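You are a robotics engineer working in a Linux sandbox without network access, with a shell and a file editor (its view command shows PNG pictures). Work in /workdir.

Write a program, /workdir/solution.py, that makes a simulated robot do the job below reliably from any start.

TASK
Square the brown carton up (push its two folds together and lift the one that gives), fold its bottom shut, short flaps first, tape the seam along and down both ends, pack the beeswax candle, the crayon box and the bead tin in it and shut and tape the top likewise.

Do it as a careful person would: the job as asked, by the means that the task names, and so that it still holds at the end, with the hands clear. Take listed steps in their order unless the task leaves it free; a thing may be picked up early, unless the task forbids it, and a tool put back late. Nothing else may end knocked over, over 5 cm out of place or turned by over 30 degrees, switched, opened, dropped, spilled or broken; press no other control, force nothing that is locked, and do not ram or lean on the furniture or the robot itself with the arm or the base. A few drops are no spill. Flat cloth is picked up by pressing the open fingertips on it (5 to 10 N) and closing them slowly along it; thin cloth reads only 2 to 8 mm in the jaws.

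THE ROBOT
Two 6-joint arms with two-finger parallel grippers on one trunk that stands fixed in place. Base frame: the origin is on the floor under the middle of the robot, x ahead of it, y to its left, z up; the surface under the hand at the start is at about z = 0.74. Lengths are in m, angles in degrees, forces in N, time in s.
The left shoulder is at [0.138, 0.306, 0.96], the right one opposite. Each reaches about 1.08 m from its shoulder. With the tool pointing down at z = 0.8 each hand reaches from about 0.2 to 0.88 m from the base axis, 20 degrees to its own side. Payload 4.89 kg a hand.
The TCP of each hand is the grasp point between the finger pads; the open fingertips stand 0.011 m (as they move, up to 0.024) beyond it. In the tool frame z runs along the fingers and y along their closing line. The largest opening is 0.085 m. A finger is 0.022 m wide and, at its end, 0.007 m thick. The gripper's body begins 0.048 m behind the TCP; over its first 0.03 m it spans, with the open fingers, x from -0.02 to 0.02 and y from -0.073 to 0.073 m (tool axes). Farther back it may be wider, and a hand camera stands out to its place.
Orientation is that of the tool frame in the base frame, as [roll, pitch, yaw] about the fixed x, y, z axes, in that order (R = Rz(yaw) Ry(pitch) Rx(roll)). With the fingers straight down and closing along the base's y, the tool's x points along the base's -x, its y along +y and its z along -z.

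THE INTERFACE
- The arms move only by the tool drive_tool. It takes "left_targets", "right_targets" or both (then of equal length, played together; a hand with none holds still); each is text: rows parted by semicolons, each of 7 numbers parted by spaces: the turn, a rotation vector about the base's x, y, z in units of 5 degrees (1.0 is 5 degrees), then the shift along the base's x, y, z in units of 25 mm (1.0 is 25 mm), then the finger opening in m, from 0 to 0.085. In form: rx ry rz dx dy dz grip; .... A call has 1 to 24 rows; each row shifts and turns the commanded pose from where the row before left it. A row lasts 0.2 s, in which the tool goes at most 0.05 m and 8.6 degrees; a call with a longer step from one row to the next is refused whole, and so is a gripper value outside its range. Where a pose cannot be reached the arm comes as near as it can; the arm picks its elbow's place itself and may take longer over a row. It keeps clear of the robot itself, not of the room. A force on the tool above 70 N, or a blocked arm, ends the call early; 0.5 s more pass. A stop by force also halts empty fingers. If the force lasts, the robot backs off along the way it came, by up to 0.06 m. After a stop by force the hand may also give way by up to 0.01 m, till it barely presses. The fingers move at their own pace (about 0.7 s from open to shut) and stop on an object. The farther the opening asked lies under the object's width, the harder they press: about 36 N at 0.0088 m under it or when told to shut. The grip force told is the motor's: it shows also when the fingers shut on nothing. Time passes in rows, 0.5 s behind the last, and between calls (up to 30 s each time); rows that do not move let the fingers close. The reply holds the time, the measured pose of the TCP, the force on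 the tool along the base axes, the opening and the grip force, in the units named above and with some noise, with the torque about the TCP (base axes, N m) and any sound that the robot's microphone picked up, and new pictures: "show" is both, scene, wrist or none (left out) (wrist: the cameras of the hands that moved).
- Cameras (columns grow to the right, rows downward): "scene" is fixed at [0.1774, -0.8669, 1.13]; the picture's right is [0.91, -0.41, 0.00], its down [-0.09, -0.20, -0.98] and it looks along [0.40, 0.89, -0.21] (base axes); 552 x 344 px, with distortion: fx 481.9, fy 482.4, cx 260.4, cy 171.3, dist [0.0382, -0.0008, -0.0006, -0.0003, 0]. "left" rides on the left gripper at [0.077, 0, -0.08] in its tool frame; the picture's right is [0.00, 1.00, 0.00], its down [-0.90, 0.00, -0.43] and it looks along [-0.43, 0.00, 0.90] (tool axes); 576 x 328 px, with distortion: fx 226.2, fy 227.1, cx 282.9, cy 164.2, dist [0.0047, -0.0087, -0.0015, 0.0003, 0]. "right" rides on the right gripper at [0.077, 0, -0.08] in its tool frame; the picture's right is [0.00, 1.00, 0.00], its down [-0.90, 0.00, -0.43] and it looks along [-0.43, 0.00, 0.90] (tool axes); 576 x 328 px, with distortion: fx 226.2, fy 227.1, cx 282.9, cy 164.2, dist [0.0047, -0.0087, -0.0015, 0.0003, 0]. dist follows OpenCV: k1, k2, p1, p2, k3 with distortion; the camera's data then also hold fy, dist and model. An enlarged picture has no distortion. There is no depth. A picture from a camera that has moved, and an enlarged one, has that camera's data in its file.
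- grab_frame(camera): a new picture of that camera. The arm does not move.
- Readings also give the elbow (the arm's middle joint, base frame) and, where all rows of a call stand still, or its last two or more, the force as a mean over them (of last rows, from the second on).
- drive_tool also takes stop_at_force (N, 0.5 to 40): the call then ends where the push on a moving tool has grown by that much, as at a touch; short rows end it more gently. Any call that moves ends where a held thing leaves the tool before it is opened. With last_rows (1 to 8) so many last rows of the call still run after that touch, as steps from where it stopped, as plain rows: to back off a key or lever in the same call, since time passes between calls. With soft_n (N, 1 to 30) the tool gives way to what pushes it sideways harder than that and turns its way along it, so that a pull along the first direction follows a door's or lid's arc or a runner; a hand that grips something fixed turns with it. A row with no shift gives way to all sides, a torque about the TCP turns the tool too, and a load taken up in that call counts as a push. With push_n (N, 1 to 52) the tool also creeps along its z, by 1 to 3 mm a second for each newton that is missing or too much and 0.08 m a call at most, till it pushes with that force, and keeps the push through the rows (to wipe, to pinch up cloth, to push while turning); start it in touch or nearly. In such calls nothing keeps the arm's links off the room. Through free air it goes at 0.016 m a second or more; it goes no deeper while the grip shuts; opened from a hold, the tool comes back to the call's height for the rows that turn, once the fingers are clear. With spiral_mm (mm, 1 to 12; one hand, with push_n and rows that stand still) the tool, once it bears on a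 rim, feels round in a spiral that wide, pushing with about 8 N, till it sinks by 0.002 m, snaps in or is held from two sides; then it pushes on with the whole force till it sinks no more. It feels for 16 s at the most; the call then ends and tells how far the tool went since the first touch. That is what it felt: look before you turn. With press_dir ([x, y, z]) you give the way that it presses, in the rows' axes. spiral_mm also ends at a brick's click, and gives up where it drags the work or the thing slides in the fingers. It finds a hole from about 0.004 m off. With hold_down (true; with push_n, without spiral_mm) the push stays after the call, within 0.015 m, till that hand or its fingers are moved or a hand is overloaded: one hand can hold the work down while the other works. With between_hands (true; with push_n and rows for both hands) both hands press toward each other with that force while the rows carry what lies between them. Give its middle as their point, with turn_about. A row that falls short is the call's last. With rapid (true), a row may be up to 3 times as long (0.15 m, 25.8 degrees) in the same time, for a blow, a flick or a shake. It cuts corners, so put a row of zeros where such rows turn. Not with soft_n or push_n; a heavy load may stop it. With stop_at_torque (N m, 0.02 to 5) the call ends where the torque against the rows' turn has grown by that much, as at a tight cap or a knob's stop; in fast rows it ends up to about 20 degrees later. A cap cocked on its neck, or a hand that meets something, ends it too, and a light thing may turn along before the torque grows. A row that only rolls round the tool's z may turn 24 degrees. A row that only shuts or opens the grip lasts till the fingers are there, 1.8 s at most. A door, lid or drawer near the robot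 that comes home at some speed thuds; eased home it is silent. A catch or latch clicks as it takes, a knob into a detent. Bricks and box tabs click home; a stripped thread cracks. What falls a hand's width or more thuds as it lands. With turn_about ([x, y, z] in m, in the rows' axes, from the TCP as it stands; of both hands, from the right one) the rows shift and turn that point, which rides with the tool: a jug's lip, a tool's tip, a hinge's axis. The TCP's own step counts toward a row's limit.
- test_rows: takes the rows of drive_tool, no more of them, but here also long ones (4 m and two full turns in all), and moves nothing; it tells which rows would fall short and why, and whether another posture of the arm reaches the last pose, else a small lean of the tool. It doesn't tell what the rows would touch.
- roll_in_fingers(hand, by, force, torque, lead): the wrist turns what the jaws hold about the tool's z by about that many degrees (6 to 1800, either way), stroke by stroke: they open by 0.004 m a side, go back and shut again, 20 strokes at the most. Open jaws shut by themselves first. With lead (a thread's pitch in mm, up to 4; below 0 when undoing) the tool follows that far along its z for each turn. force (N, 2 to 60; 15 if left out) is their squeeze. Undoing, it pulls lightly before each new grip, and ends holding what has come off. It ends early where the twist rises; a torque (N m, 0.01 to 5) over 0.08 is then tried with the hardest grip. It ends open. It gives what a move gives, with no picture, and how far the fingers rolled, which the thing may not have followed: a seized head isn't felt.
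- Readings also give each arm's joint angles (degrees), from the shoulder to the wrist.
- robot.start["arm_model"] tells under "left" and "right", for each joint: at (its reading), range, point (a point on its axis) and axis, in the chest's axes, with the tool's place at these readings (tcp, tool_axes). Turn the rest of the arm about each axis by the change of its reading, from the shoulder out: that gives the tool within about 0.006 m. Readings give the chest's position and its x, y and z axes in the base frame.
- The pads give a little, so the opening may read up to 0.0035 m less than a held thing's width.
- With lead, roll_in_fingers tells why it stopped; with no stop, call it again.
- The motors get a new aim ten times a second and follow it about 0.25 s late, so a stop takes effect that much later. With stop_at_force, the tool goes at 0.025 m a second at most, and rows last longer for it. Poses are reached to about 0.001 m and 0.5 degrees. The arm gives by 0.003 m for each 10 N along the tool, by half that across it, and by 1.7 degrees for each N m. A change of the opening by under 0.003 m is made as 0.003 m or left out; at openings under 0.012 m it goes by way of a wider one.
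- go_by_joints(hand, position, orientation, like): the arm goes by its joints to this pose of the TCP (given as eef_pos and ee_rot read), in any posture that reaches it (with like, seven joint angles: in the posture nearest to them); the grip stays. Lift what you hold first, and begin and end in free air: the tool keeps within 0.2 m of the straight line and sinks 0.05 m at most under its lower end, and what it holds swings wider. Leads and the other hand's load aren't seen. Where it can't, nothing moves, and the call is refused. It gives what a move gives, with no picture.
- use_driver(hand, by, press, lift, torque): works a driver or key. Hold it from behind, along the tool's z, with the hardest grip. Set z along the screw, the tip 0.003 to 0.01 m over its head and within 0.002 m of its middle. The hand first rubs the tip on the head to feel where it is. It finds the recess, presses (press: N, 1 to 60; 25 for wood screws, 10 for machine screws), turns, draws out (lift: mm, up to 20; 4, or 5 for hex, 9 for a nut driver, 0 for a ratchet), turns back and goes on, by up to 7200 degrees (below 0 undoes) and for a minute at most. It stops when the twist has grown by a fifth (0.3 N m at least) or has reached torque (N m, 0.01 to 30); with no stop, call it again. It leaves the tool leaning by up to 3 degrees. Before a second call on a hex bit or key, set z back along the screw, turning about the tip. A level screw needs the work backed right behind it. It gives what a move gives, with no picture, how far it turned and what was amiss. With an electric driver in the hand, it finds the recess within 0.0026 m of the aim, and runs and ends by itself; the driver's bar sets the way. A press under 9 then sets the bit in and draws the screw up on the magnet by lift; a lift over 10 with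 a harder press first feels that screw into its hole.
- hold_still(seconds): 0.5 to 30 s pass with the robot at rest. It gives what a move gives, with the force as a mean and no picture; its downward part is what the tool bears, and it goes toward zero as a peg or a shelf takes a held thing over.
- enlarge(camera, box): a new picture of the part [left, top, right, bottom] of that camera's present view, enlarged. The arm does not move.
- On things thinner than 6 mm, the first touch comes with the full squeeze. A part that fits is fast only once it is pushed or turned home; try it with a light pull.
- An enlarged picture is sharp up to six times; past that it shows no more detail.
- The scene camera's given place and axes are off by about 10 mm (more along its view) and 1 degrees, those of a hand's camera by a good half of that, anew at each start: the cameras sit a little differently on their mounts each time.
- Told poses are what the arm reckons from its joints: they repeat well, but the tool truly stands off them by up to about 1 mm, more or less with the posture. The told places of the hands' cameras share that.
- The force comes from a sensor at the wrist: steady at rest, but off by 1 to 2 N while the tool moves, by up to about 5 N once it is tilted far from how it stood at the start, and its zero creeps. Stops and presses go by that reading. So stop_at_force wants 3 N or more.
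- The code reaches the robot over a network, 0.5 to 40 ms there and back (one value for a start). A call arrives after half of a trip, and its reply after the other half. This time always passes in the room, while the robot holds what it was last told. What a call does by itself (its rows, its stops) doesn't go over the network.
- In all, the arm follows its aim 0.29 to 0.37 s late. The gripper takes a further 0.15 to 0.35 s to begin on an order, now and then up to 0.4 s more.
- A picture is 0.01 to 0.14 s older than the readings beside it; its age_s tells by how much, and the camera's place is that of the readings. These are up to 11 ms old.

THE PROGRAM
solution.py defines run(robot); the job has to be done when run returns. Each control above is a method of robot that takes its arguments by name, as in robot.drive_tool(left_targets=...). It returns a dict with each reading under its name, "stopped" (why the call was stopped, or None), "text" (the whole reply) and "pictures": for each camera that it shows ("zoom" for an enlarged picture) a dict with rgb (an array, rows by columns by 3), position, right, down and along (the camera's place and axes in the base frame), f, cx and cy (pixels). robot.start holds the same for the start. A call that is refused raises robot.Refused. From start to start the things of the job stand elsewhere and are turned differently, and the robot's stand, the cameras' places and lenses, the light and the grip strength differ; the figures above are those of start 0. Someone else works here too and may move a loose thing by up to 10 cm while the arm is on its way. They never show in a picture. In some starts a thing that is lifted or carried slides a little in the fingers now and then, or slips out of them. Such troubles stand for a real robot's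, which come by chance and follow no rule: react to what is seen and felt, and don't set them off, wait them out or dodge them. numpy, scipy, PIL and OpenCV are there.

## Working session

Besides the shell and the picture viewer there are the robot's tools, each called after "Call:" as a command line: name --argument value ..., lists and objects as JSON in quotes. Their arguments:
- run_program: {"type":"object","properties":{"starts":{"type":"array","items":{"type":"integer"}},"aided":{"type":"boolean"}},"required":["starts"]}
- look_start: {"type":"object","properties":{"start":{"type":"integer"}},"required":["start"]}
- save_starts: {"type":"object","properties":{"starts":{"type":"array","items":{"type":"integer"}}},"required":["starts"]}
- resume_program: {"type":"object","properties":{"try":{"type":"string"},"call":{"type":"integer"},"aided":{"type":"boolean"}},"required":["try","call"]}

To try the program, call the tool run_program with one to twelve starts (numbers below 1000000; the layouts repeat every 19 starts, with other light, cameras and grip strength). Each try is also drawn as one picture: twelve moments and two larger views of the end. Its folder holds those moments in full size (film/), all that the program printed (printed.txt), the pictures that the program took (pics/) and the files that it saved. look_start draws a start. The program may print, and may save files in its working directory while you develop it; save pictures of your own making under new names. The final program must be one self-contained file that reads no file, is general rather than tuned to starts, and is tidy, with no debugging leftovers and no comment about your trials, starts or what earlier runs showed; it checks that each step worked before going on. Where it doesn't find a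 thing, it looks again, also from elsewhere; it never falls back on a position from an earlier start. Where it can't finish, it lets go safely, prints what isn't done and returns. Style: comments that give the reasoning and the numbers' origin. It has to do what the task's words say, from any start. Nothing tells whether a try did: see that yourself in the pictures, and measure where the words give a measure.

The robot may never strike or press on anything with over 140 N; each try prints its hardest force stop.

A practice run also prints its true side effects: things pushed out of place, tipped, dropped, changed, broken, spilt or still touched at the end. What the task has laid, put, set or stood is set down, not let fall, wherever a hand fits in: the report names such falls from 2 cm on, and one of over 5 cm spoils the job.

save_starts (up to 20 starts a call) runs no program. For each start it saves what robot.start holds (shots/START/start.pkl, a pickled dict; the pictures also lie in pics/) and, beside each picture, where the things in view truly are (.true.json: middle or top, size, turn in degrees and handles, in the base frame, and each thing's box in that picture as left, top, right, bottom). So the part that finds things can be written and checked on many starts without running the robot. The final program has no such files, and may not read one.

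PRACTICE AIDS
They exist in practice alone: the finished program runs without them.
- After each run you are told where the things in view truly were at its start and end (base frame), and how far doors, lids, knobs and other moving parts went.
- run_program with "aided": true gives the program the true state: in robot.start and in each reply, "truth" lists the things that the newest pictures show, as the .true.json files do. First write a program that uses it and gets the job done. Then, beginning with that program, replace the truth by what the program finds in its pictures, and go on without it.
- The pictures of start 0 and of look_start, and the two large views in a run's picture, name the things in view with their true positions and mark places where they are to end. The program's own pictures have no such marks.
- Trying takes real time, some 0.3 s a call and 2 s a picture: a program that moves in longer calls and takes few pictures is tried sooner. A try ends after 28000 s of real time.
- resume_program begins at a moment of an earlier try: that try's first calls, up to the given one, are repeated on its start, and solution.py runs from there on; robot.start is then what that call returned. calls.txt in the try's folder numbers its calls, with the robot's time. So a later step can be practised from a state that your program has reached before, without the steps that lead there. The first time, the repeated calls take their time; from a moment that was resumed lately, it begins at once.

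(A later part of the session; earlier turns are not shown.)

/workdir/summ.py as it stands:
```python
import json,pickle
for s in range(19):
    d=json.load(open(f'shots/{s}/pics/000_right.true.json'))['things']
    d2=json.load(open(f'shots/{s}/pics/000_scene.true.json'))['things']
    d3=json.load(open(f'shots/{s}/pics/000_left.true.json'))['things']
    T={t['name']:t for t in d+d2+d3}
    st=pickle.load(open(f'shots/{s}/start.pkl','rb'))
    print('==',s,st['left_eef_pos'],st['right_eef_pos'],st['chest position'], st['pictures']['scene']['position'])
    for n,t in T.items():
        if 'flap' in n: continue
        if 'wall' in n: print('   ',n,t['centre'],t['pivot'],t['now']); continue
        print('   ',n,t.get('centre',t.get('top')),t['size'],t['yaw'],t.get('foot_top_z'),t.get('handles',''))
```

View /workdir/m_right.png

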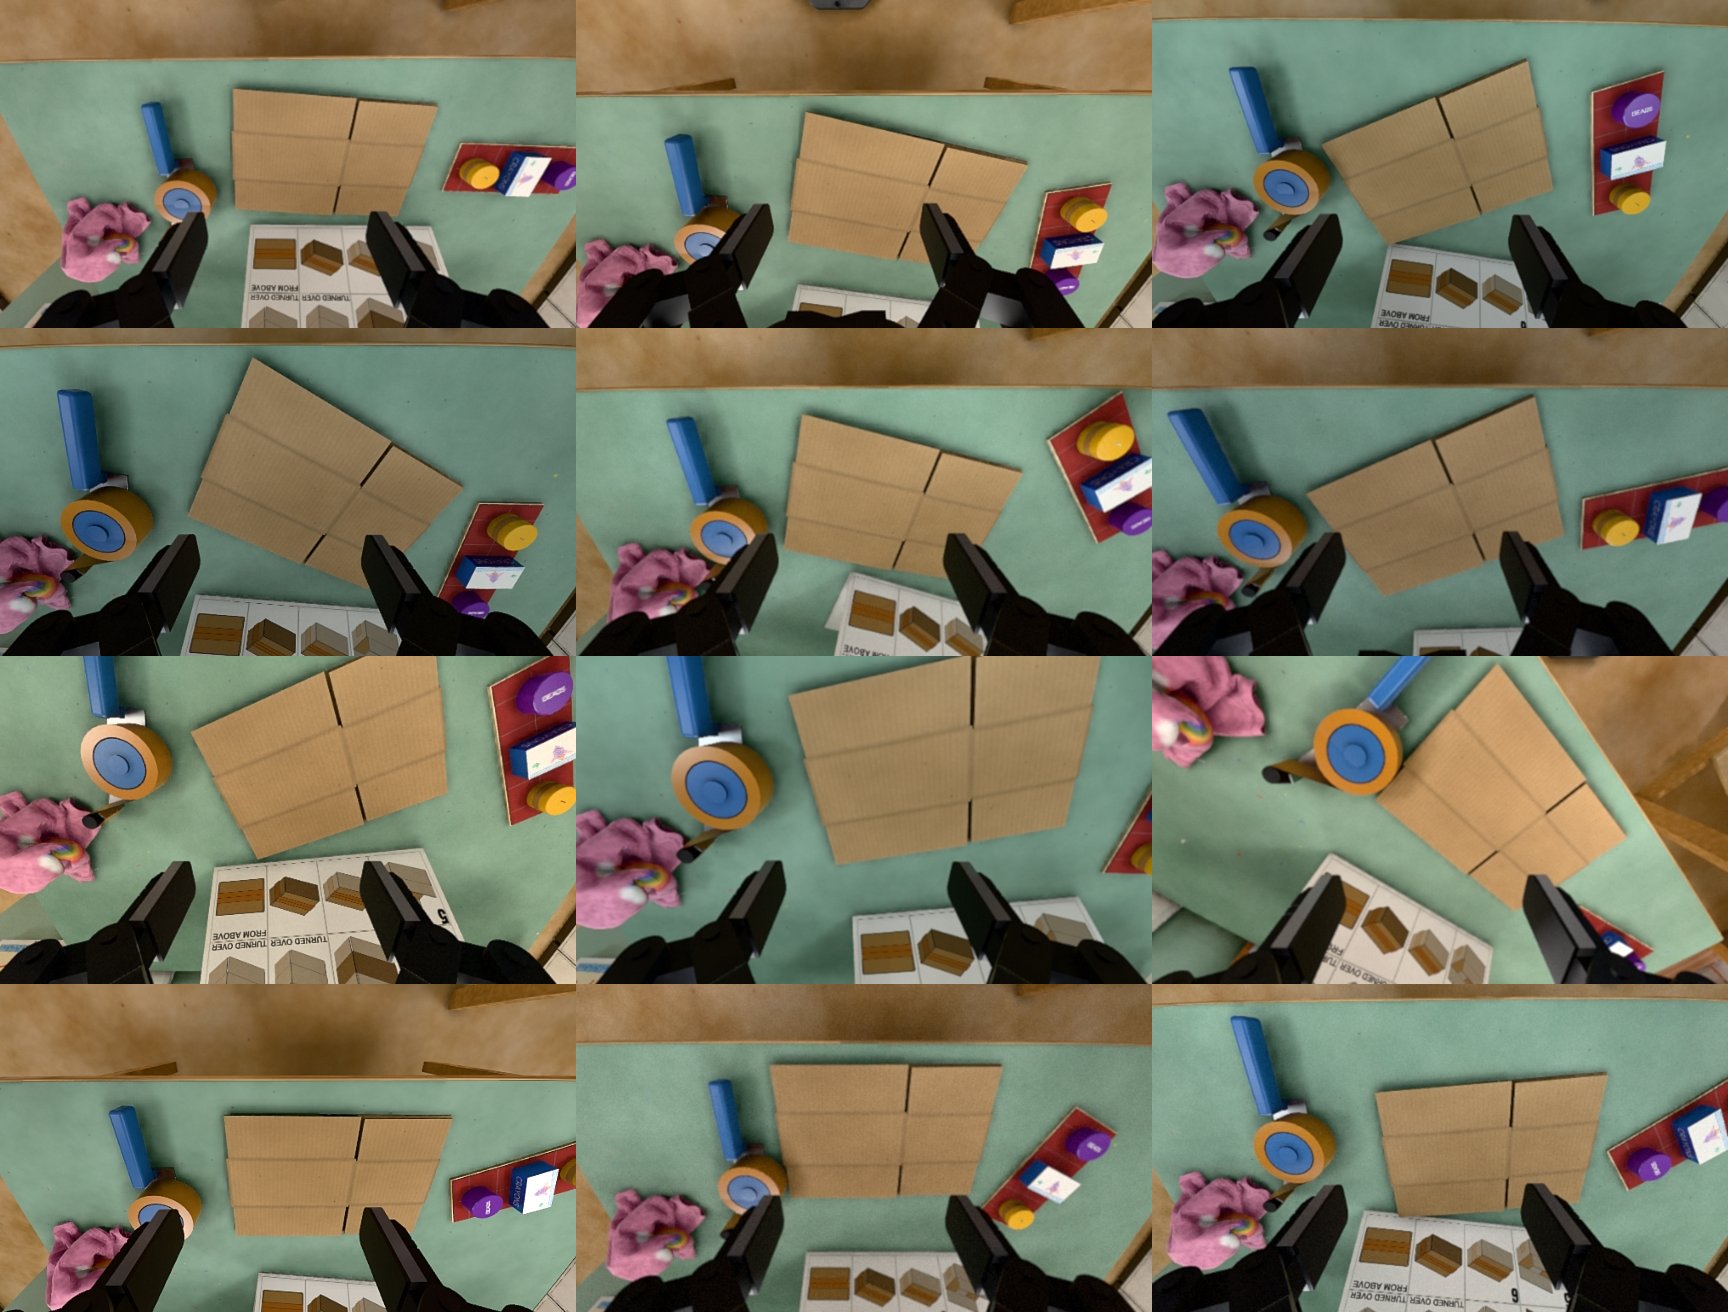

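View /workdir/m_scene.png

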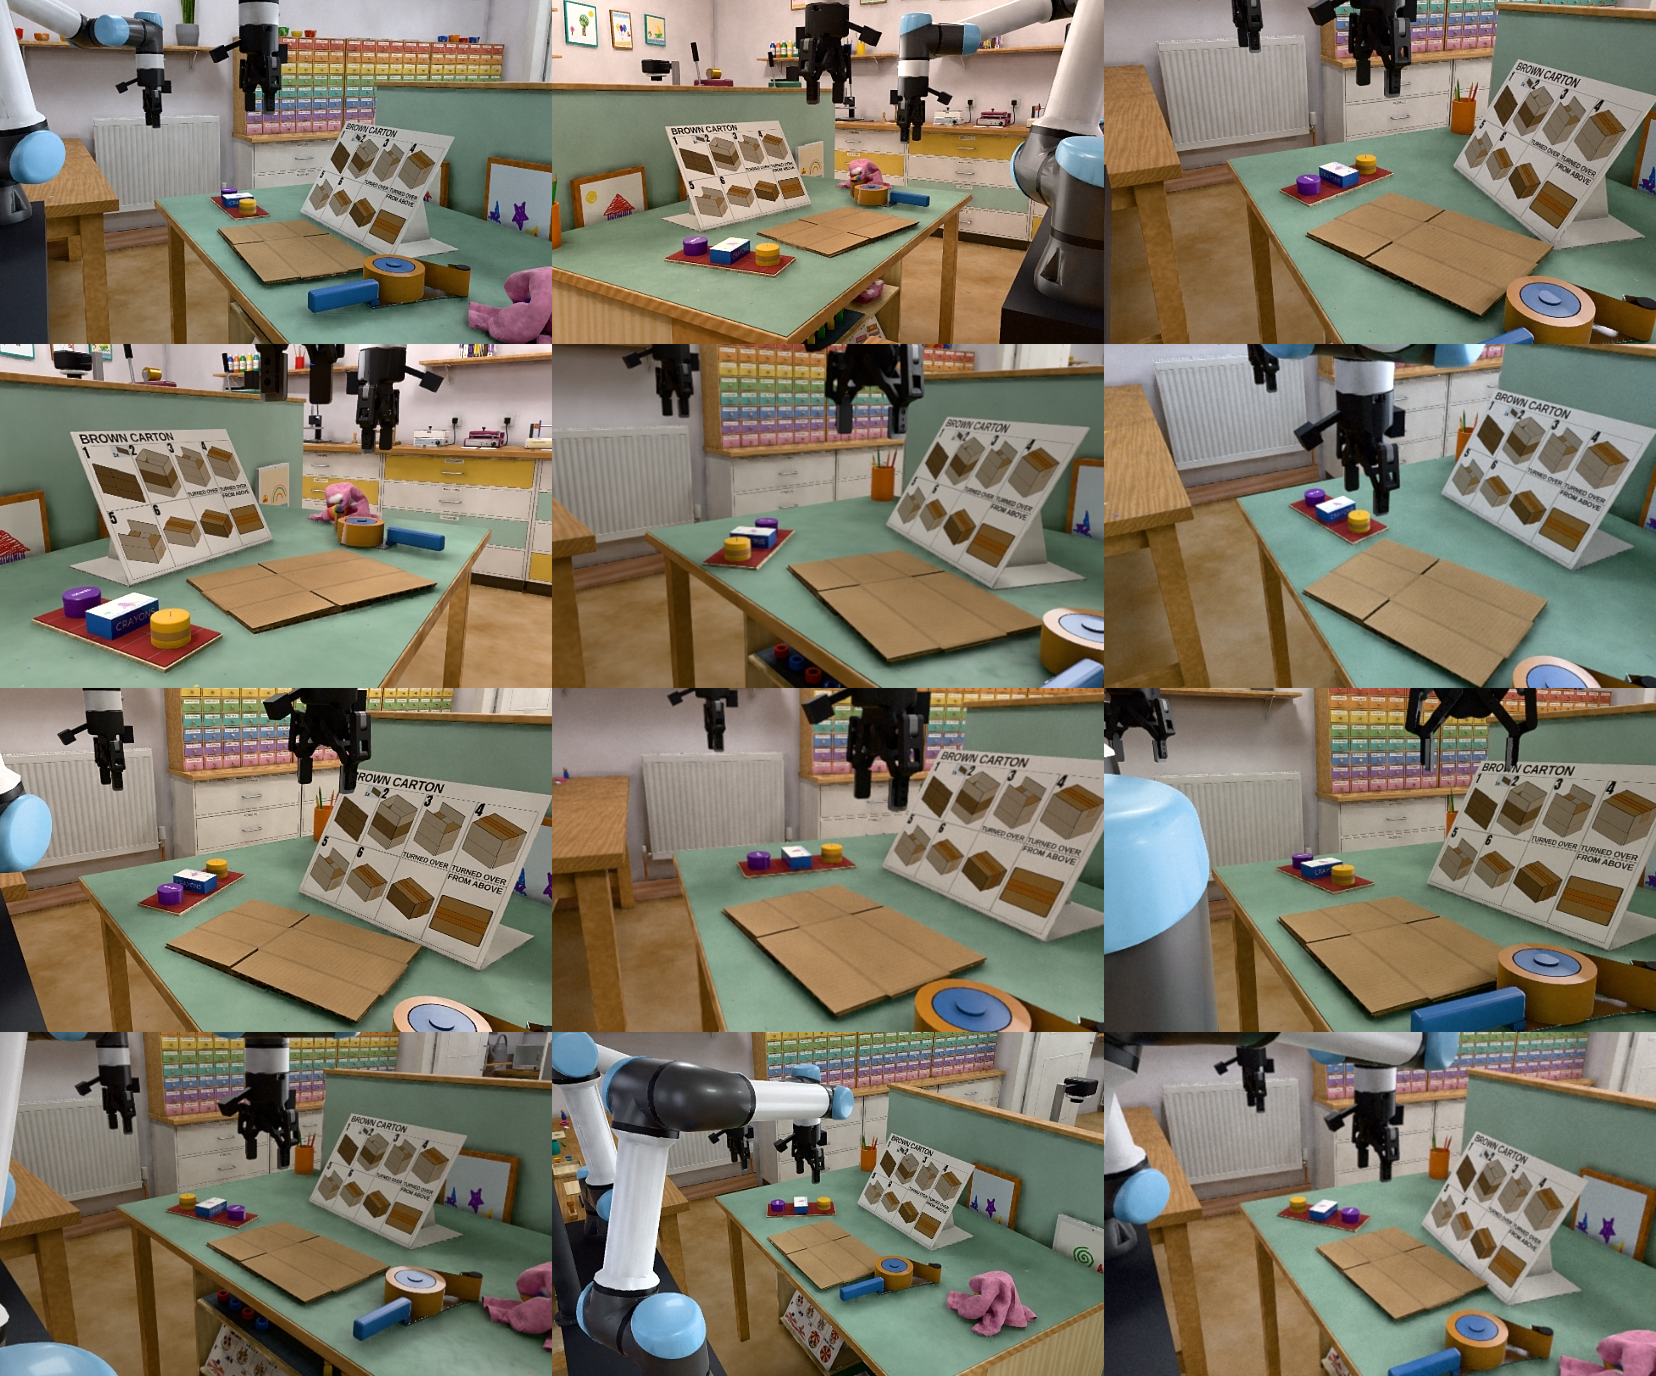

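```bash
cd /workdir; python3 summ.py | grep -v -E "wall|inside" | tail -45
python3 -c "
from PIL import Image
W=Image.new('RGB',(576*3,328*5))
k=0
for s in range(12,19):
    for c in ('right','scene'):
        W.paste(Image.open(f'shots/{s}/pics/000_{c}.png').resize((576,328)),(576*(k%3),328*(k//3))); k+=1
W.paste(Image.open(f'shots/8/pics/000_left.png').resize((576,328)),(576*(k%3),328*(k//3)))
W.save('m_right.png')
"
cat > solution.py <<'E'
import numpy as np
from PIL import Image
def run(robot):
    print(robot.start['truth'])
    r=robot.enlarge(camera='scene',box=[60,75,300,245])
    r=robot.enlarge(camera='scene',box=[70,90,170,170])
    r=robot.enlarge(camera='scene',box=[140,85,240,165])
    r=robot.enlarge(camera='scene',box=[85,155,185,240])
    r=robot.enlarge(camera='scene',box=[150,140,250,225])
    r=robot.enlarge(camera='right',box=[0,40,180,270])
    print(r['text'])
    print(dir(robot))
E
```

```text
    crayon box [0.559, 0.413, 0.763] [0.085, 0.05, 0.03] -137.0 [0.748, 0.778] 
    bead tin [0.619, 0.348, 0.763] [0.054, 0.054, 0.03] -137.0 [0.748, 0.778] 
    blue tape gun [0.615, -0.254, 0.769] [0.307, 0.125, 0.058] 5.0 [0.74, 0.798] [[0.523, -0.28, 0.769]]
    red project board [0.559, 0.413, 0.744] [0.11, 0.26, 0.008] -137.0 [0.74, 0.748] 
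    leaflet [0.878, 0.19, 0.873] [0.42, 0.193, 0.265] -70.0 [0.74, 1.005] 
== 13 [0.6747, 0.3277, 1.0135] [0.5244, -0.1975, 0.9931] [0.0, -0.0001, 0.9599] [-0.0453  0.0966  1.0428]
    brown carton [0.79, -0.088, 0.742] [0.22, 0.101, 0.004] -124.0 [0.74, 0.743] 
    beeswax candle [1.005, 0.036, 0.765] [0.05, 0.05, 0.035] -9.0 [0.748, 0.783] 
    crayon box [1.018, 0.123, 0.763] [0.085, 0.05, 0.03] -9.0 [0.748, 0.778] 
    bead tin [1.031, 0.21, 0.763] [0.054, 0.054, 0.03] -9.0 [0.748, 0.778] 
    blue tape gun [0.545, -0.357, 0.769] [0.307, 0.125, 0.058] -46.0 [0.74, 0.798] [[0.467, -0.302, 0.769]]
== 14 [0.5795, 0.5383, 1.0373] [0.5602, -0.0231, 1.0195] [0.0001, -0.0001, 0.9601] [0.1951 0.9149 1.1177]
    brown carton [0.712, 0.116, 0.742] [0.22, 0.101, 0.004] -90.0 [0.74, 0.743] 
    beeswax candle [0.802, 0.424, 0.765] [0.05, 0.05, 0.035] 101.0 [0.748, 0.783] 
    crayon box [0.716, 0.407, 0.763] [0.085, 0.05, 0.03] 101.0 [0.748, 0.778] 
    bead tin [0.63, 0.39, 0.763] [0.054, 0.054, 0.03] 101.0 [0.748, 0.778] 
    red project board [0.716, 0.407, 0.744] [0.11, 0.26, 0.008] 101.0 [0.74, 0.748] 
    blue tape gun [0.669, -0.248, 0.769] [0.307, 0.125, 0.058] -11.0 [0.74, 0.798] [[0.574, -0.248, 0.769]]
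== 15 [0.5348, 0.5564, 1.0793] [0.5604, 0.0153, 1.0791] [-0.0001, 0.0001, 0.96] [ 0.3539 -0.5955  1.2037]
    brown carton [0.606, 0.086, 0.742] [0.22, 0.101, 0.004] -85.0 [0.74, 0.744] 
    beeswax candle [0.538, 0.277, 0.765] [0.05, 0.05, 0.035] 0.0 [0.748, 0.783] 
    crayon box [0.537, 0.365, 0.763] [0.085, 0.05, 0.03] 0.0 [0.748, 0.778] 
    bead tin [0.536, 0.453, 0.763] [0.054, 0.054, 0.03] 0.0 [0.748, 0.778] 
    red project board [0.537, 0.365, 0.744] [0.11, 0.26, 0.008] 0.0 [0.74, 0.748] 
== 16 [0.3949, 0.5316, 1.0381] [0.4687, 0.0719, 1.0826] [0.0, 0.0001, 0.9601] [-0.0869  1.1695  1.2683]
    brown carton [0.619, 0.198, 0.742] [0.22, 0.101, 0.004] -116.0 [0.74, 0.743] 
    beeswax candle [0.66, 0.566, 0.765] [0.05, 0.05, 0.035] 126.0 [0.748, 0.783] 
    crayon box [0.589, 0.515, 0.763] [0.085, 0.05, 0.03] 126.0 [0.748, 0.778] 
    bead tin [0.517, 0.463, 0.763] [0.054, 0.054, 0.03] 126.0 [0.748, 0.778] 
    red project board [0.589, 0.515, 0.744] [0.11, 0.26, 0.008] 126.0 [0.74, 0.748] 
    blue tape gun [0.59, -0.158, 0.769] [0.307, 0.125, 0.058] -9.0 [0.74, 0.798] [[0.495, -0.16, 0.769]]
== 17 [0.4462, 0.4323, 1.0388] [0.5598, -0.0382, 1.0399] [0.0, -0.0001, 0.9599] [0.0647 1.1328 1.3793]
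    brown carton [0.666, 0.17, 0.742] [0.22, 0.101, 0.004] -103.0 [0.74, 0.743] 
    beeswax candle [0.583, 0.392, 0.765] [0.05, 0.05, 0.035] -63.0 [0.748, 0.783] 
    crayon box [0.661, 0.432, 0.763] [0.085, 0.05, 0.03] -63.0 [0.748, 0.778] 
    bead tin [0.74, 0.472, 0.763] [0.054, 0.054, 0.03] -63.0 [0.748, 0.778] 
    blue tape gun [0.713, -0.176, 0.769] [0.307, 0.125, 0.058] 6.0 [0.74, 0.798] [[0.622, -0.203, 0.769]]
    red project board [0.661, 0.432, 0.744] [0.11, 0.26, 0.008] -63.0 [0.74, 0.748] 
== 18 [0.4626, 0.4378, 1.0666] [0.5604, -0.0181, 1.0389] [-0.0001, -0.0001, 0.9599] [ 0.3726 -0.9404  1.3263]
    brown carton [0.677, 0.108, 0.742] [0.22, 0.101, 0.004] -58.0 [0.74, 0.743] 
    beeswax candle [0.529, 0.498, 0.765] [0.05, 0.05, 0.035] -171.0 [0.748, 0.783] 
    crayon box [0.542, 0.411, 0.763] [0.085, 0.05, 0.03] -171.0 [0.748, 0.778] 
    bead tin [0.555, 0.324, 0.763] [0.054, 0.054, 0.03] -171.0 [0.748, 0.778] 
    red project board [0.542, 0.411, 0.744] [0.11, 0.26, 0.008] -171.0 [0.74, 0.748] 
    blue tape gun [0.637, -0.218, 0.769] [0.307, 0.125, 0.058] -15.0 [0.74, 0.798] [[0.542, -0.21, 0.769]]
```

View /workdir/m_right.png

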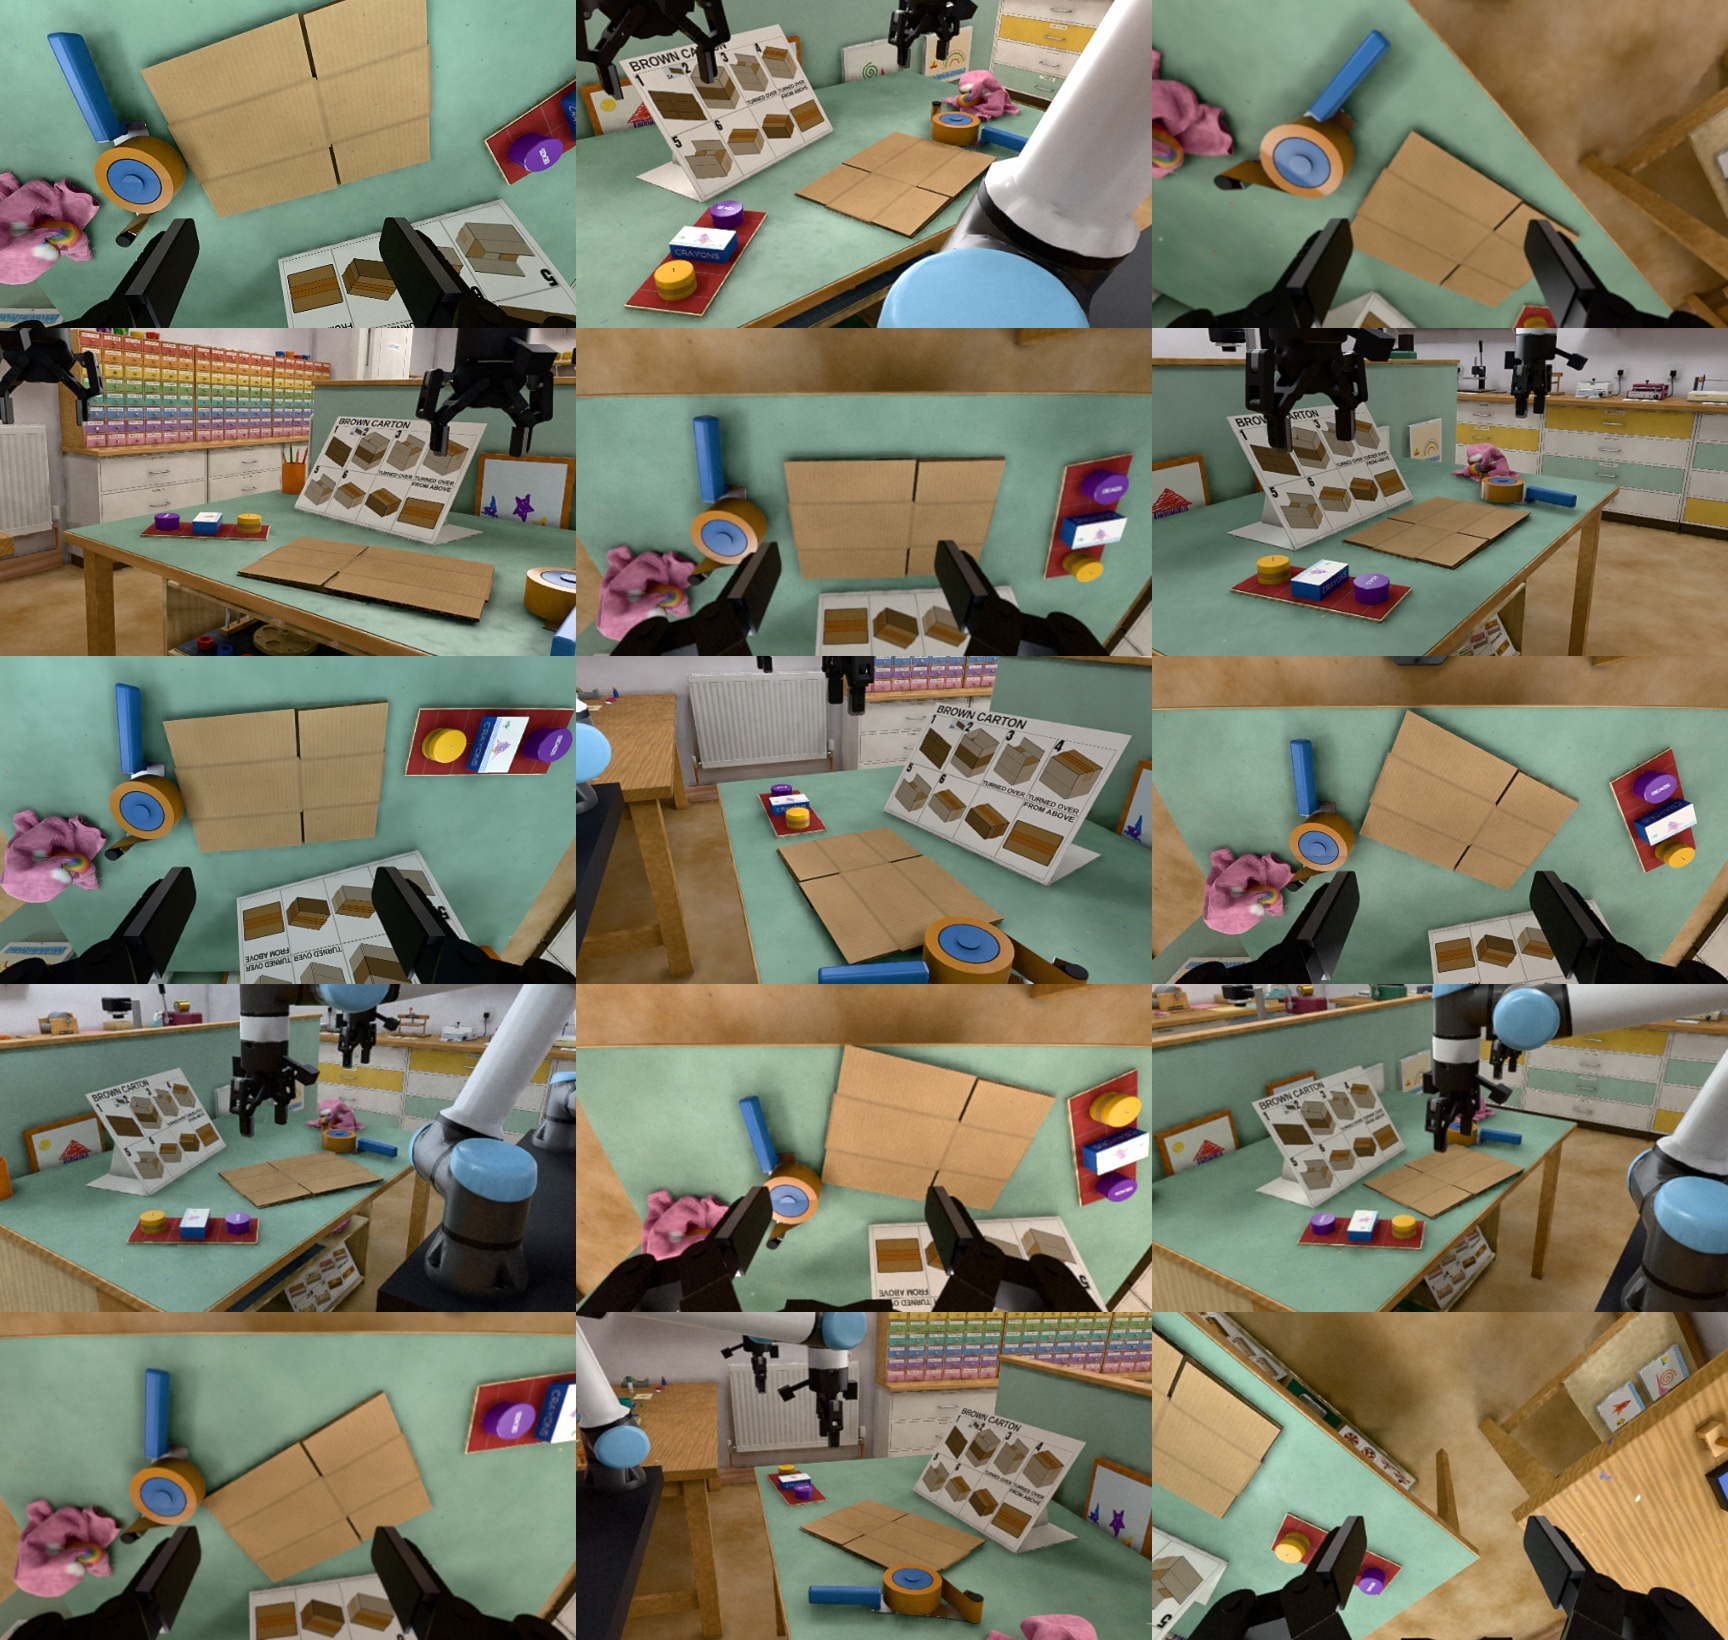

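Call:
run_program --starts '[3]' --aided true

```text
start 3: the program ran to its end; ended at 0 s after 6 calls; force stops 0; side effects: none; picture: runs/002_start3/film.png
truly, at the start (base frame, m): brown carton middle [0.686, 0.165, 0.742], turned -118.0 degrees; beeswax candle middle [0.698, 0.406, 0.765], turned -91.0 degrees; brown carton inside top [0.647, 0.186, 0.818], turned -118.0 degrees; crayon box middle [0.786, 0.404, 0.763], turned -91.0 degrees; bead tin middle [0.873, 0.402, 0.763], turned -91.0 degrees; brown carton back bottom flap middle [0.537, 0.075, 0.751], turned to 0.0 degrees (shut 90.0, open 0.0); brown carton back wall middle [0.615, 0.033, 0.751], turned to 178.0 degrees (shut 90.0, open 0.0); brown carton right bottom flap middle [0.524, 0.042, 0.744], turned to -0.0 degrees (shut 90.0, open 0.0); brown carton back top flap middle [0.694, -0.009, 0.751], turned to 0.0 degrees (shut 90.0, open 0.0); brown carton front bottom flap middle [0.608, 0.207, 0.742], turned to 0.0 degrees (shut 90.0, open 0.0); brown carton left bottom flap middle [0.628, 0.236, 0.748], turned to 0.0 degrees (shut 90.0, open 0.0); brown carton left wall middle [0.703, 0.196, 0.748], turned to 2.0 degrees (shut 90.0, open 0.0); brown carton front top flap middle [0.764, 0.123, 0.742], turned to 0.0 degrees (shut 90.0, open 0.0); brown carton left top flap middle [0.778, 0.156, 0.748], turned to 0.0 degrees (shut 90.0, open 0.0); blue tape gun middle [0.642, -0.238, 0.769], turned -13.0 degrees; red project board middle [0.786, 0.404, 0.744], turned -91.0 degrees
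truly, at the end (base frame, m): brown carton middle [0.686, 0.165, 0.742], turned -118.0 degrees; beeswax candle middle [0.698, 0.406, 0.765], turned -91.0 degrees; brown carton inside top [0.647, 0.186, 0.818], turned -118.0 degrees; crayon box middle [0.786, 0.404, 0.763], turned -91.0 degrees; bead tin middle [0.873, 0.402, 0.763], turned -91.0 degrees; brown carton back bottom flap middle [0.537, 0.075, 0.751], turned to 0.0 degrees (shut 90.0, open 0.0); brown carton back wall middle [0.615, 0.033, 0.751], turned to 178.0 degrees (shut 90.0, open 0.0); brown carton right bottom flap middle [0.524, 0.042, 0.744], turned to -0.0 degrees (shut 90.0, open 0.0); brown carton back top flap middle [0.694, -0.009, 0.751], turned to 0.0 degrees (shut 90.0, open 0.0); brown carton front bottom flap middle [0.608, 0.207, 0.742], turned to 0.0 degrees (shut 90.0, open 0.0); brown carton left bottom flap middle [0.628, 0.236, 0.748], turned to 0.0 degrees (shut 90.0, open 0.0); brown carton left wall middle [0.703, 0.196, 0.748], turned to 2.0 degrees (shut 90.0, open 0.0); brown carton front top flap middle [0.764, 0.123, 0.742], turned to 0.0 degrees (shut 90.0, open 0.0); brown carton left top flap middle [0.778, 0.156, 0.748], turned to 0.0 degrees (shut 90.0, open 0.0); blue tape gun middle [0.642, -0.238, 0.769], turned -13.0 degrees; red project board middle [0.786, 0.404, 0.744], turned -91.0 degrees
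truly, parts that move: brown carton back bottom flap turns from 90 (shut) to 0 (open) degrees: 0 at the start, 0 to 0 on the way, 0 at the end; brown carton back wall turns from 90 (shut) to 0 (open) degrees: 178 at the start, 178 to 178 on the way, 178 at the end; brown carton right bottom flap turns from 90 (shut) to 0 (open) degrees: -0 at the start, -0 to -0 on the way, -0 at the end; brown carton back top flap turns from 90 (shut) to 0 (open) degrees: 0 at the start, 0 to 0 on the way, 0 at the end; brown carton front bottom flap turns from 90 (shut) to 0 (open) degrees: 0 at the start, 0 to 0 on the way, 0 at the end; brown carton left bottom flap turns from 90 (shut) to 0 (open) degrees: 0 at the start, 0 to 0 on the way, 0 at the end; brown carton left wall turns from 90 (shut) to 0 (open) degrees: 2 at the start, 2 to 2 on the way, 2 at the end; brown carton front top flap turns from 90 (shut) to 0 (open) degrees: 0 at the start, 0 to 0 on the way, 0 at the end
oves': 'turns', 'axis': [-0.88, 0.47, 0.0], 'pivot': [0.563, -0.064, 0.749], 'now': 178.0, 'shut_open': [90.0, 0.0]}, {'name': 'brown carton right bottom flap', 'centre': [0.524, 0.042, 0.744], 'handles': [[0.509, 0.077, 0.744]], 'moves': 'turns', 'axis': [0.47, 0.88, -0.03], 'pivot': [0.558, 0.024, 0.744], 'now': -0.0, 'shut_open': [90.0, 0.0]}, {'name': 'brown carton back top flap', 'centre': [0.694, -0.009, 0.751], 'handles': [[0.72, -0.023, 0.751]], 'moves': 'turns', 'axis': [0.47, 0.88, 0.0], 'pivot': [0.66, 0.009, 0.751], 'now': 0.0, 'shut_open': [90.0, 0.0]}, {'name': 'brown carton front bottom flap', 'centre': [0.608, 0.207, 0.742], 'handles': [[0.599, 0.253, 0.742]], 'moves': 'turns', 'axis': [0.47, 0.88, 0.0], 'pivot': [0.642, 0.189, 0.742], 'now': 0.0, 'shut_open': [90.0, 0.0]}, {'name': 'brown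 carton left bottom flap', 'centre': [0.628, 0.236, 0.748], 'handles': [[0.59, 0.229, 0.749]], 'moves': 'turns', 'axis': [-0.47, -0.88, 0.03], 'pivot': [0.662, 0.218, 0.748], 'now': 0.0, 'shut_open': [90.0, 0.0]}, {'name': 'brown carton left wall', 'centre': [0.703, 0.196, 0.748], 'moves': 'turns', 'axis': [-0.88, 0.47, 0.0], 'pivot': [0.667, 0.13, 0.749], 'now': 2.0, 'shut_open': [90.0, 0.0]}, {'name': 'brown carton front top flap', 'centre': [0.764, 0.123, 0.742], 'handles': [[0.791, 0.109, 0.742]], 'moves': 'turns', 'axis': [-0.47, -0.88, 0.0], 'pivot': [0.731, 0.141, 0.742], 'now': 0.0, 'shut_open': [90.0, 0.0]}, {'name': 'brown carton left top flap', 'centre': [0.778, 0.156, 0.748], 'handles': [[0.804, 0.142, 0.748]], 'moves': 'turns', 'axis': [0.47, 0.88, -0.03], 'pivot': [0.744, 0.174, 0.748], 'now': 0.0, 'shut_open': [90.0, 0.0]}, {'name': 'blue tape gun', 'centre': [0.642, -0.238, 0.769], 'size': [0.307, 0.125, 0.058], 'yaw': -13.0, 'tilt': 0, 'foot_top_z': [0.74, 0.798], 'handles': [[0.547, -0.233, 0.769]]}, {'name': 'red project board', 'centre': [0.786, 0.404, 0.744], 'size': [0.11, 0.26, 0.008], 'yaw': -91.0, 'tilt': 0, 'foot_top_z': [0.74, 0.748]}]
1.39 times; it has an f, cx and cy of its own
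['Refused', '__class__', '__delattr__', '__dict__', '__dir__', '__doc__', '__eq__', '__firstlineno__', '__format__', '__ge__', '__getattr__', '__getattribute__', '__getstate__', '__gt__', '__hash__', '__init__', '__init_subclass__', '__le__', '__lt__', '__module__', '__ne__', '__new__', '__reduce__', '__reduce_ex__', '__repr__', '__setattr__', '__sizeof__', '__static_attributes__', '__str__', '__subclasshook__', '__weakref__', '_answer', '_n', 'start']
```

```bash
cd /workdir; ls -R runs/002_start3; cat runs/002_start3/calls.txt; python3 -c "
from PIL import Image
import glob
for f in sorted(glob.glob('runs/002_start3/pics/*.png')): print(f,Image.open(f).size)
"
```

```text
runs/002_start3:
calls.txt
film
film.png
pics
printed.txt
solution.py

runs/002_start3/film:
00_0s.png
01_0s.png
02_0s.png
03_0s.png
04_0s.png
05_0s.png
06_0s.png
07_0s.png
08_0s.png
09_0s.png
10_0s.png
11_0s.png

runs/002_start3/pics:
000_left.json
000_left.png
000_right.json
000_right.png
000_scene.json
000_scene.png
001_zoom.json
001_zoom.png
002_zoom.json
002_zoom.png
003_zoom.json
003_zoom.png
004_zoom.json
004_zoom.png
005_zoom.json
005_zoom.png
006_zoom.json
006_zoom.png
1 0.0 s enlarge
2 0.1 s enlarge
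3 0.1 s enlarge
4 0.2 s enlarge
5 0.2 s enlarge
6 0.2 s enlarge
runs/002_start3/pics/000_left.png (576, 328)
runs/002_start3/pics/000_right.png (576, 328)
runs/002_start3/pics/000_scene.png (552, 344)
runs/002_start3/pics/001_zoom.png (552, 347)
runs/002_start3/pics/002_zoom.png (552, 347)
runs/002_start3/pics/003_zoom.png (552, 347)
runs/002_start3/pics/004_zoom.png (552, 347)
runs/002_start3/pics/005_zoom.png (552, 347)
runs/002_start3/pics/006_zoom.png (576, 326)
```

```bash
cd /workdir; cat > mont.py <<'E'
import sys,glob
from PIL import Image,ImageDraw
# usage: mont.py out cols scale files...
out,cols,sc=sys.argv[1],int(sys.argv[2]),float(sys.argv[3]); fs=sys.argv[4:]
w,h=int(576*sc),int(347*sc)
rows=(len(fs)+cols-1)//cols
W=Image.new('RGB',(w*cols,h*rows))
for i,f in enumerate(fs):
    m=Image.open(f).convert('RGB'); s=min(w/m.width,h/m.height); m=m.resize((int(m.width*s),int(m.height*s)),Image.LANCZOS)
    ImageDraw.Draw(m).text((3,3),f.split('/')[-1],fill=(255,255,0))
    W.paste(m,(w*(i%cols),h*(i//cols)))
W.save(out)
E
python3 mont.py m.png 2 1.3 runs/002_start3/pics/00[1-6]_zoom.png; cat runs/002_start3/pics/001_zoom.json
```

```text
{"position": [0.2834, 0.8623, 1.0362], "right": [-0.8555, -0.5178, 0.0], "down": [-0.1009, 0.1668, -0.9808], "along": [0.5079, -0.8391, -0.1949], "f": 985.0, "cx": 438.9, "cy": 196.1, "age_s": 0.093}
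```

View /workdir/m.png

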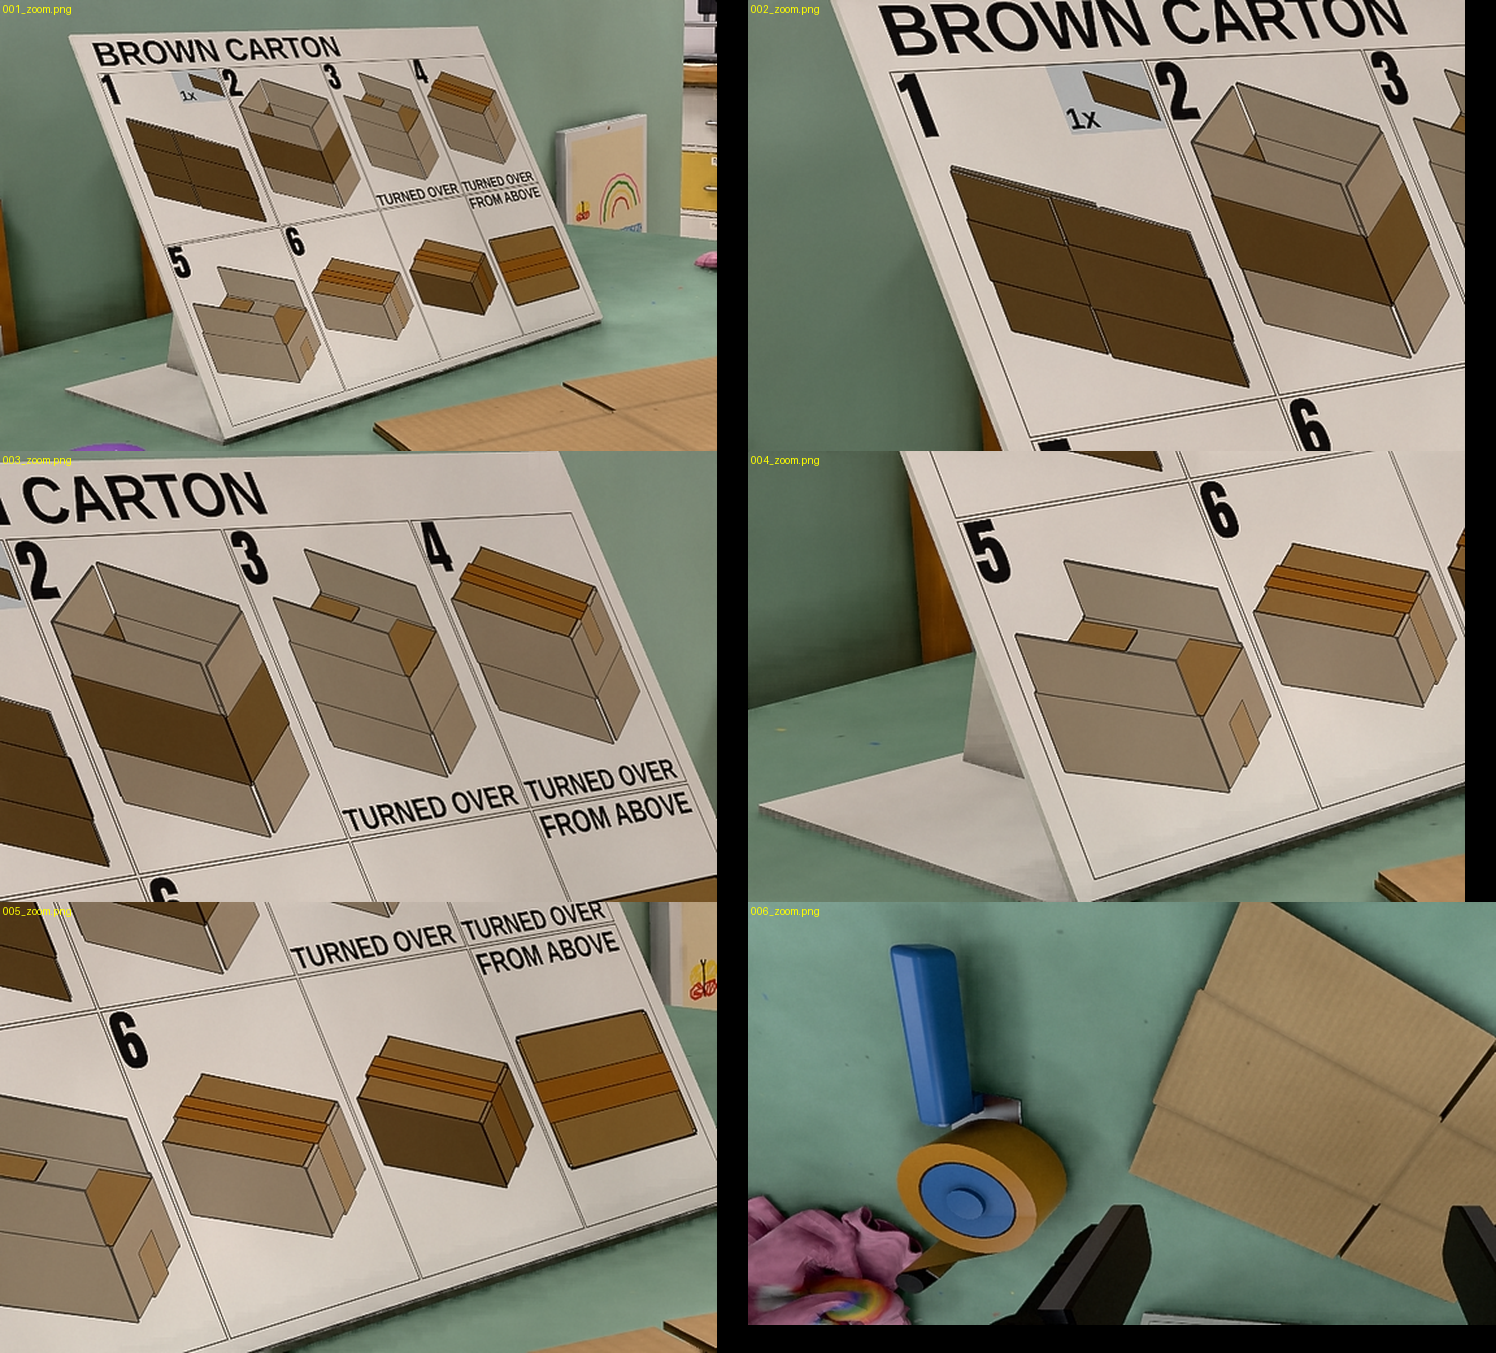

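```bash
cd /workdir; mkdir -p dev; cat > dev/lib0.py <<'E'
import numpy as np, time
from scipy.spatial.transform import Rotation as Rot
np.set_printoptions(precision=4,suppress=True,linewidth=160)
X,Y,Z=np.eye(3)
def unit(v):
    v=np.asarray(v,float); return v/np.linalg.norm(v)
def rot(axis,deg): return Rot.from_rotvec(unit(axis)*np.radians(deg)).as_matrix()
def tool(z,x=None,y=None):
    z=unit(z)
    if y is not None:
        y=unit(y-z*np.dot(y,z)); x=np.cross(y,z)
    else:
        x=np.asarray(x,float); x=unit(x-z*np.dot(x,z)); y=np.cross(z,x)
    return np.column_stack([x,y,z])
DOWN=tool(-Z,y=Y)
class Bot:
    def __init__(s,robot):
        s.r=robot; s.last=robot.start; s.cmd={}; s.grip={}; s.truth={}; s.n=0
        s.take(robot.start)
        for h in ('left','right'):
            s.cmd[h]=s.pose(h); s.grip[h]=min(0.085,round(s.last[h+'_gripper_width'],3))
    def take(s,r):
        if 'left_eef_pos' in r: s.last=r
        t=r.get('truth')
        if t:
            if isinstance(t,dict): t=t.get('things',t)
            for k in t: s.truth[k['name']]=k
        return r
    def call(s,name,**kw):
        s.n+=1
        return s.take(getattr(s.r,name)(**kw))
    def pose(s,h):
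        return np.array(s.last[h+'_eef_pos']),Rot.from_euler('xyz',s.last[h+'_ee_rot'],degrees=True).as_matrix()
    def force(s,h): return np.array(s.last[h+'_ft_force'])
    def sync(s,h): s.cmd[h]=s.pose(h)
    def play(s,paths,**kw):
        "paths: hand -> list of (p,R,grip) absolute, one per row"
        n=len(next(iter(paths.values())))
        show=kw.pop('show',None)
        for a in range(0,n,24):
            args={}
            for h,path in paths.items():
                p0,R0=s.cmd[h]; rows=[]
                for p,R,g in path[a:a+24]:
                    rv=np.degrees(Rot.from_matrix(R@R0.T).as_rotvec())/5; d=(p-p0)/0.025
                    rows.append(' '.join('%.5f'%v for v in [*rv,*d])+' %.4f'%g); p0,R0=p,R
                args[h+'_targets']='; '.join(rows)
            if show and a+24>=n: args['show']=show
            r=s.call('drive_tool',**args,**kw)
            for h,path in paths.items():
                p,R,g=path[a:a+24][-1]; s.cmd[h]=(p,R); s.grip[h]=g
            if r['stopped']:
                for h in paths: s.sync(h)
                print('   stopped:',r['stopped'])
                return r
        return r
    def move(s,left=None,right=None,v=0.04,w=8,hold=0,**kw):
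        "left/right: (p,R,grip) or list of these; None entries keep the value"
        goals={h:(g if isinstance(g,list) else [g]) for h,g in (('left',left),('right',right)) if g is not None}
        cur={h:(*s.cmd[h],s.grip[h]) for h in goals}; paths={h:[] for h in goals}
        for k in range(max(len(g) for g in goals.values())):
            nxt={}; n=1
            for h in goals:
                g=goals[h][min(k,len(goals[h])-1)]; g=list(g)+[None]*(3-len(g))
                g=[c if a is None else a for a,c in zip(g,cur[h])]; g[0]=np.asarray(g[0],float); nxt[h]=g
                n=max(n,np.linalg.norm(g[0]-cur[h][0])/v,np.degrees(Rot.from_matrix(g[1]@cur[h][1].T).magnitude())/w)
            n=int(np.ceil(n-1e-6))
            for h in goals:
                rv=Rot.from_matrix(nxt[h][1]@cur[h][1].T).as_rotvec()
                for i in range(1,n+1):
                    paths[h].append((cur[h][0]+(nxt[h][0]-cur[h][0])*i/n,Rot.from_rotvec(rv*i/n).as_matrix()@cur[h][1],nxt[h][2]))
            cur=nxt
        for h in paths: paths[h]+=[paths[h][-1]]*hold
        return s.play(paths,**kw)
    def rep(s,tag=''):
        o=f'[{s.n} t={s.last["time_s"]:.1f}] {tag}'
        for h in ('left','right'):
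            p,R=s.pose(h); e=(p-s.cmd[h][0])*1000; a=np.degrees(Rot.from_matrix(R@s.cmd[h][1].T).magnitude())
            o+=f' | {h[0]} p={p} e={np.round(e,1)} a={a:.1f} F={s.force(h)} w={s.last[h+"_gripper_width"]:.4f}'
        print(o)
    def look(s,cam): return s.call('grab_frame',camera=cam)
    def cam_at(s,cam_pos,target,down):
        "tool pose which puts the hand camera at cam_pos looking at target"
        al=unit(np.asarray(target)-cam_pos); dn=unit(down-al*np.dot(down,al)); ri=np.cross(dn,al)
        C=np.column_stack([ri,dn,al]); Ct=np.column_stack([[0,1,0],unit([-.902,0,-.431]),unit([-.431,0,.902])])
        R=C@Ct.T
        return cam_pos-R@np.array([0.077,0,-0.08]),R
E
cat > dev/e1.py <<'E'
def run(robot):
    b=Bot(robot)
    g=b.truth['blue tape gun']; c=np.array(g['centre']); G=rot(Z,g['yaw'])
    print(g)
    b.move(right=(c+[0,0,0.25],DOWN)); b.rep()
    def view(cp,tg,dn,zoom=None):
        p,R=b.cam_at(c+G@np.array(cp),c+G@np.array(tg),G@np.array(dn,float))
        b.move(right=(p,R)); b.rep(); r=b.look('right')
        if zoom: b.call('enlarge',camera='right',box=zoom)
    view([0,0,0.25],[0,0,0],[0,1,0])
    view([0.1,0,0.17],[0.1,0,0],[0,1,0],[150,60,420,240])
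    view([0.1,0.12,0.17],[0.1,0,0],[0,-1,0.1] if 0 else [1,0,0],[180,90,400,240])
    view([0.1,-0.12,0.17],[0.1,0,0],[1,0,0],[180,90,400,240])
    view([0.1,-0.16,0.14],[0.1,0,0],[0,1,0],[180,90,400,240])
    print(b.last['text'])
E
cat dev/lib0.py dev/e1.py > solution.py
```

```text
(no output)
```

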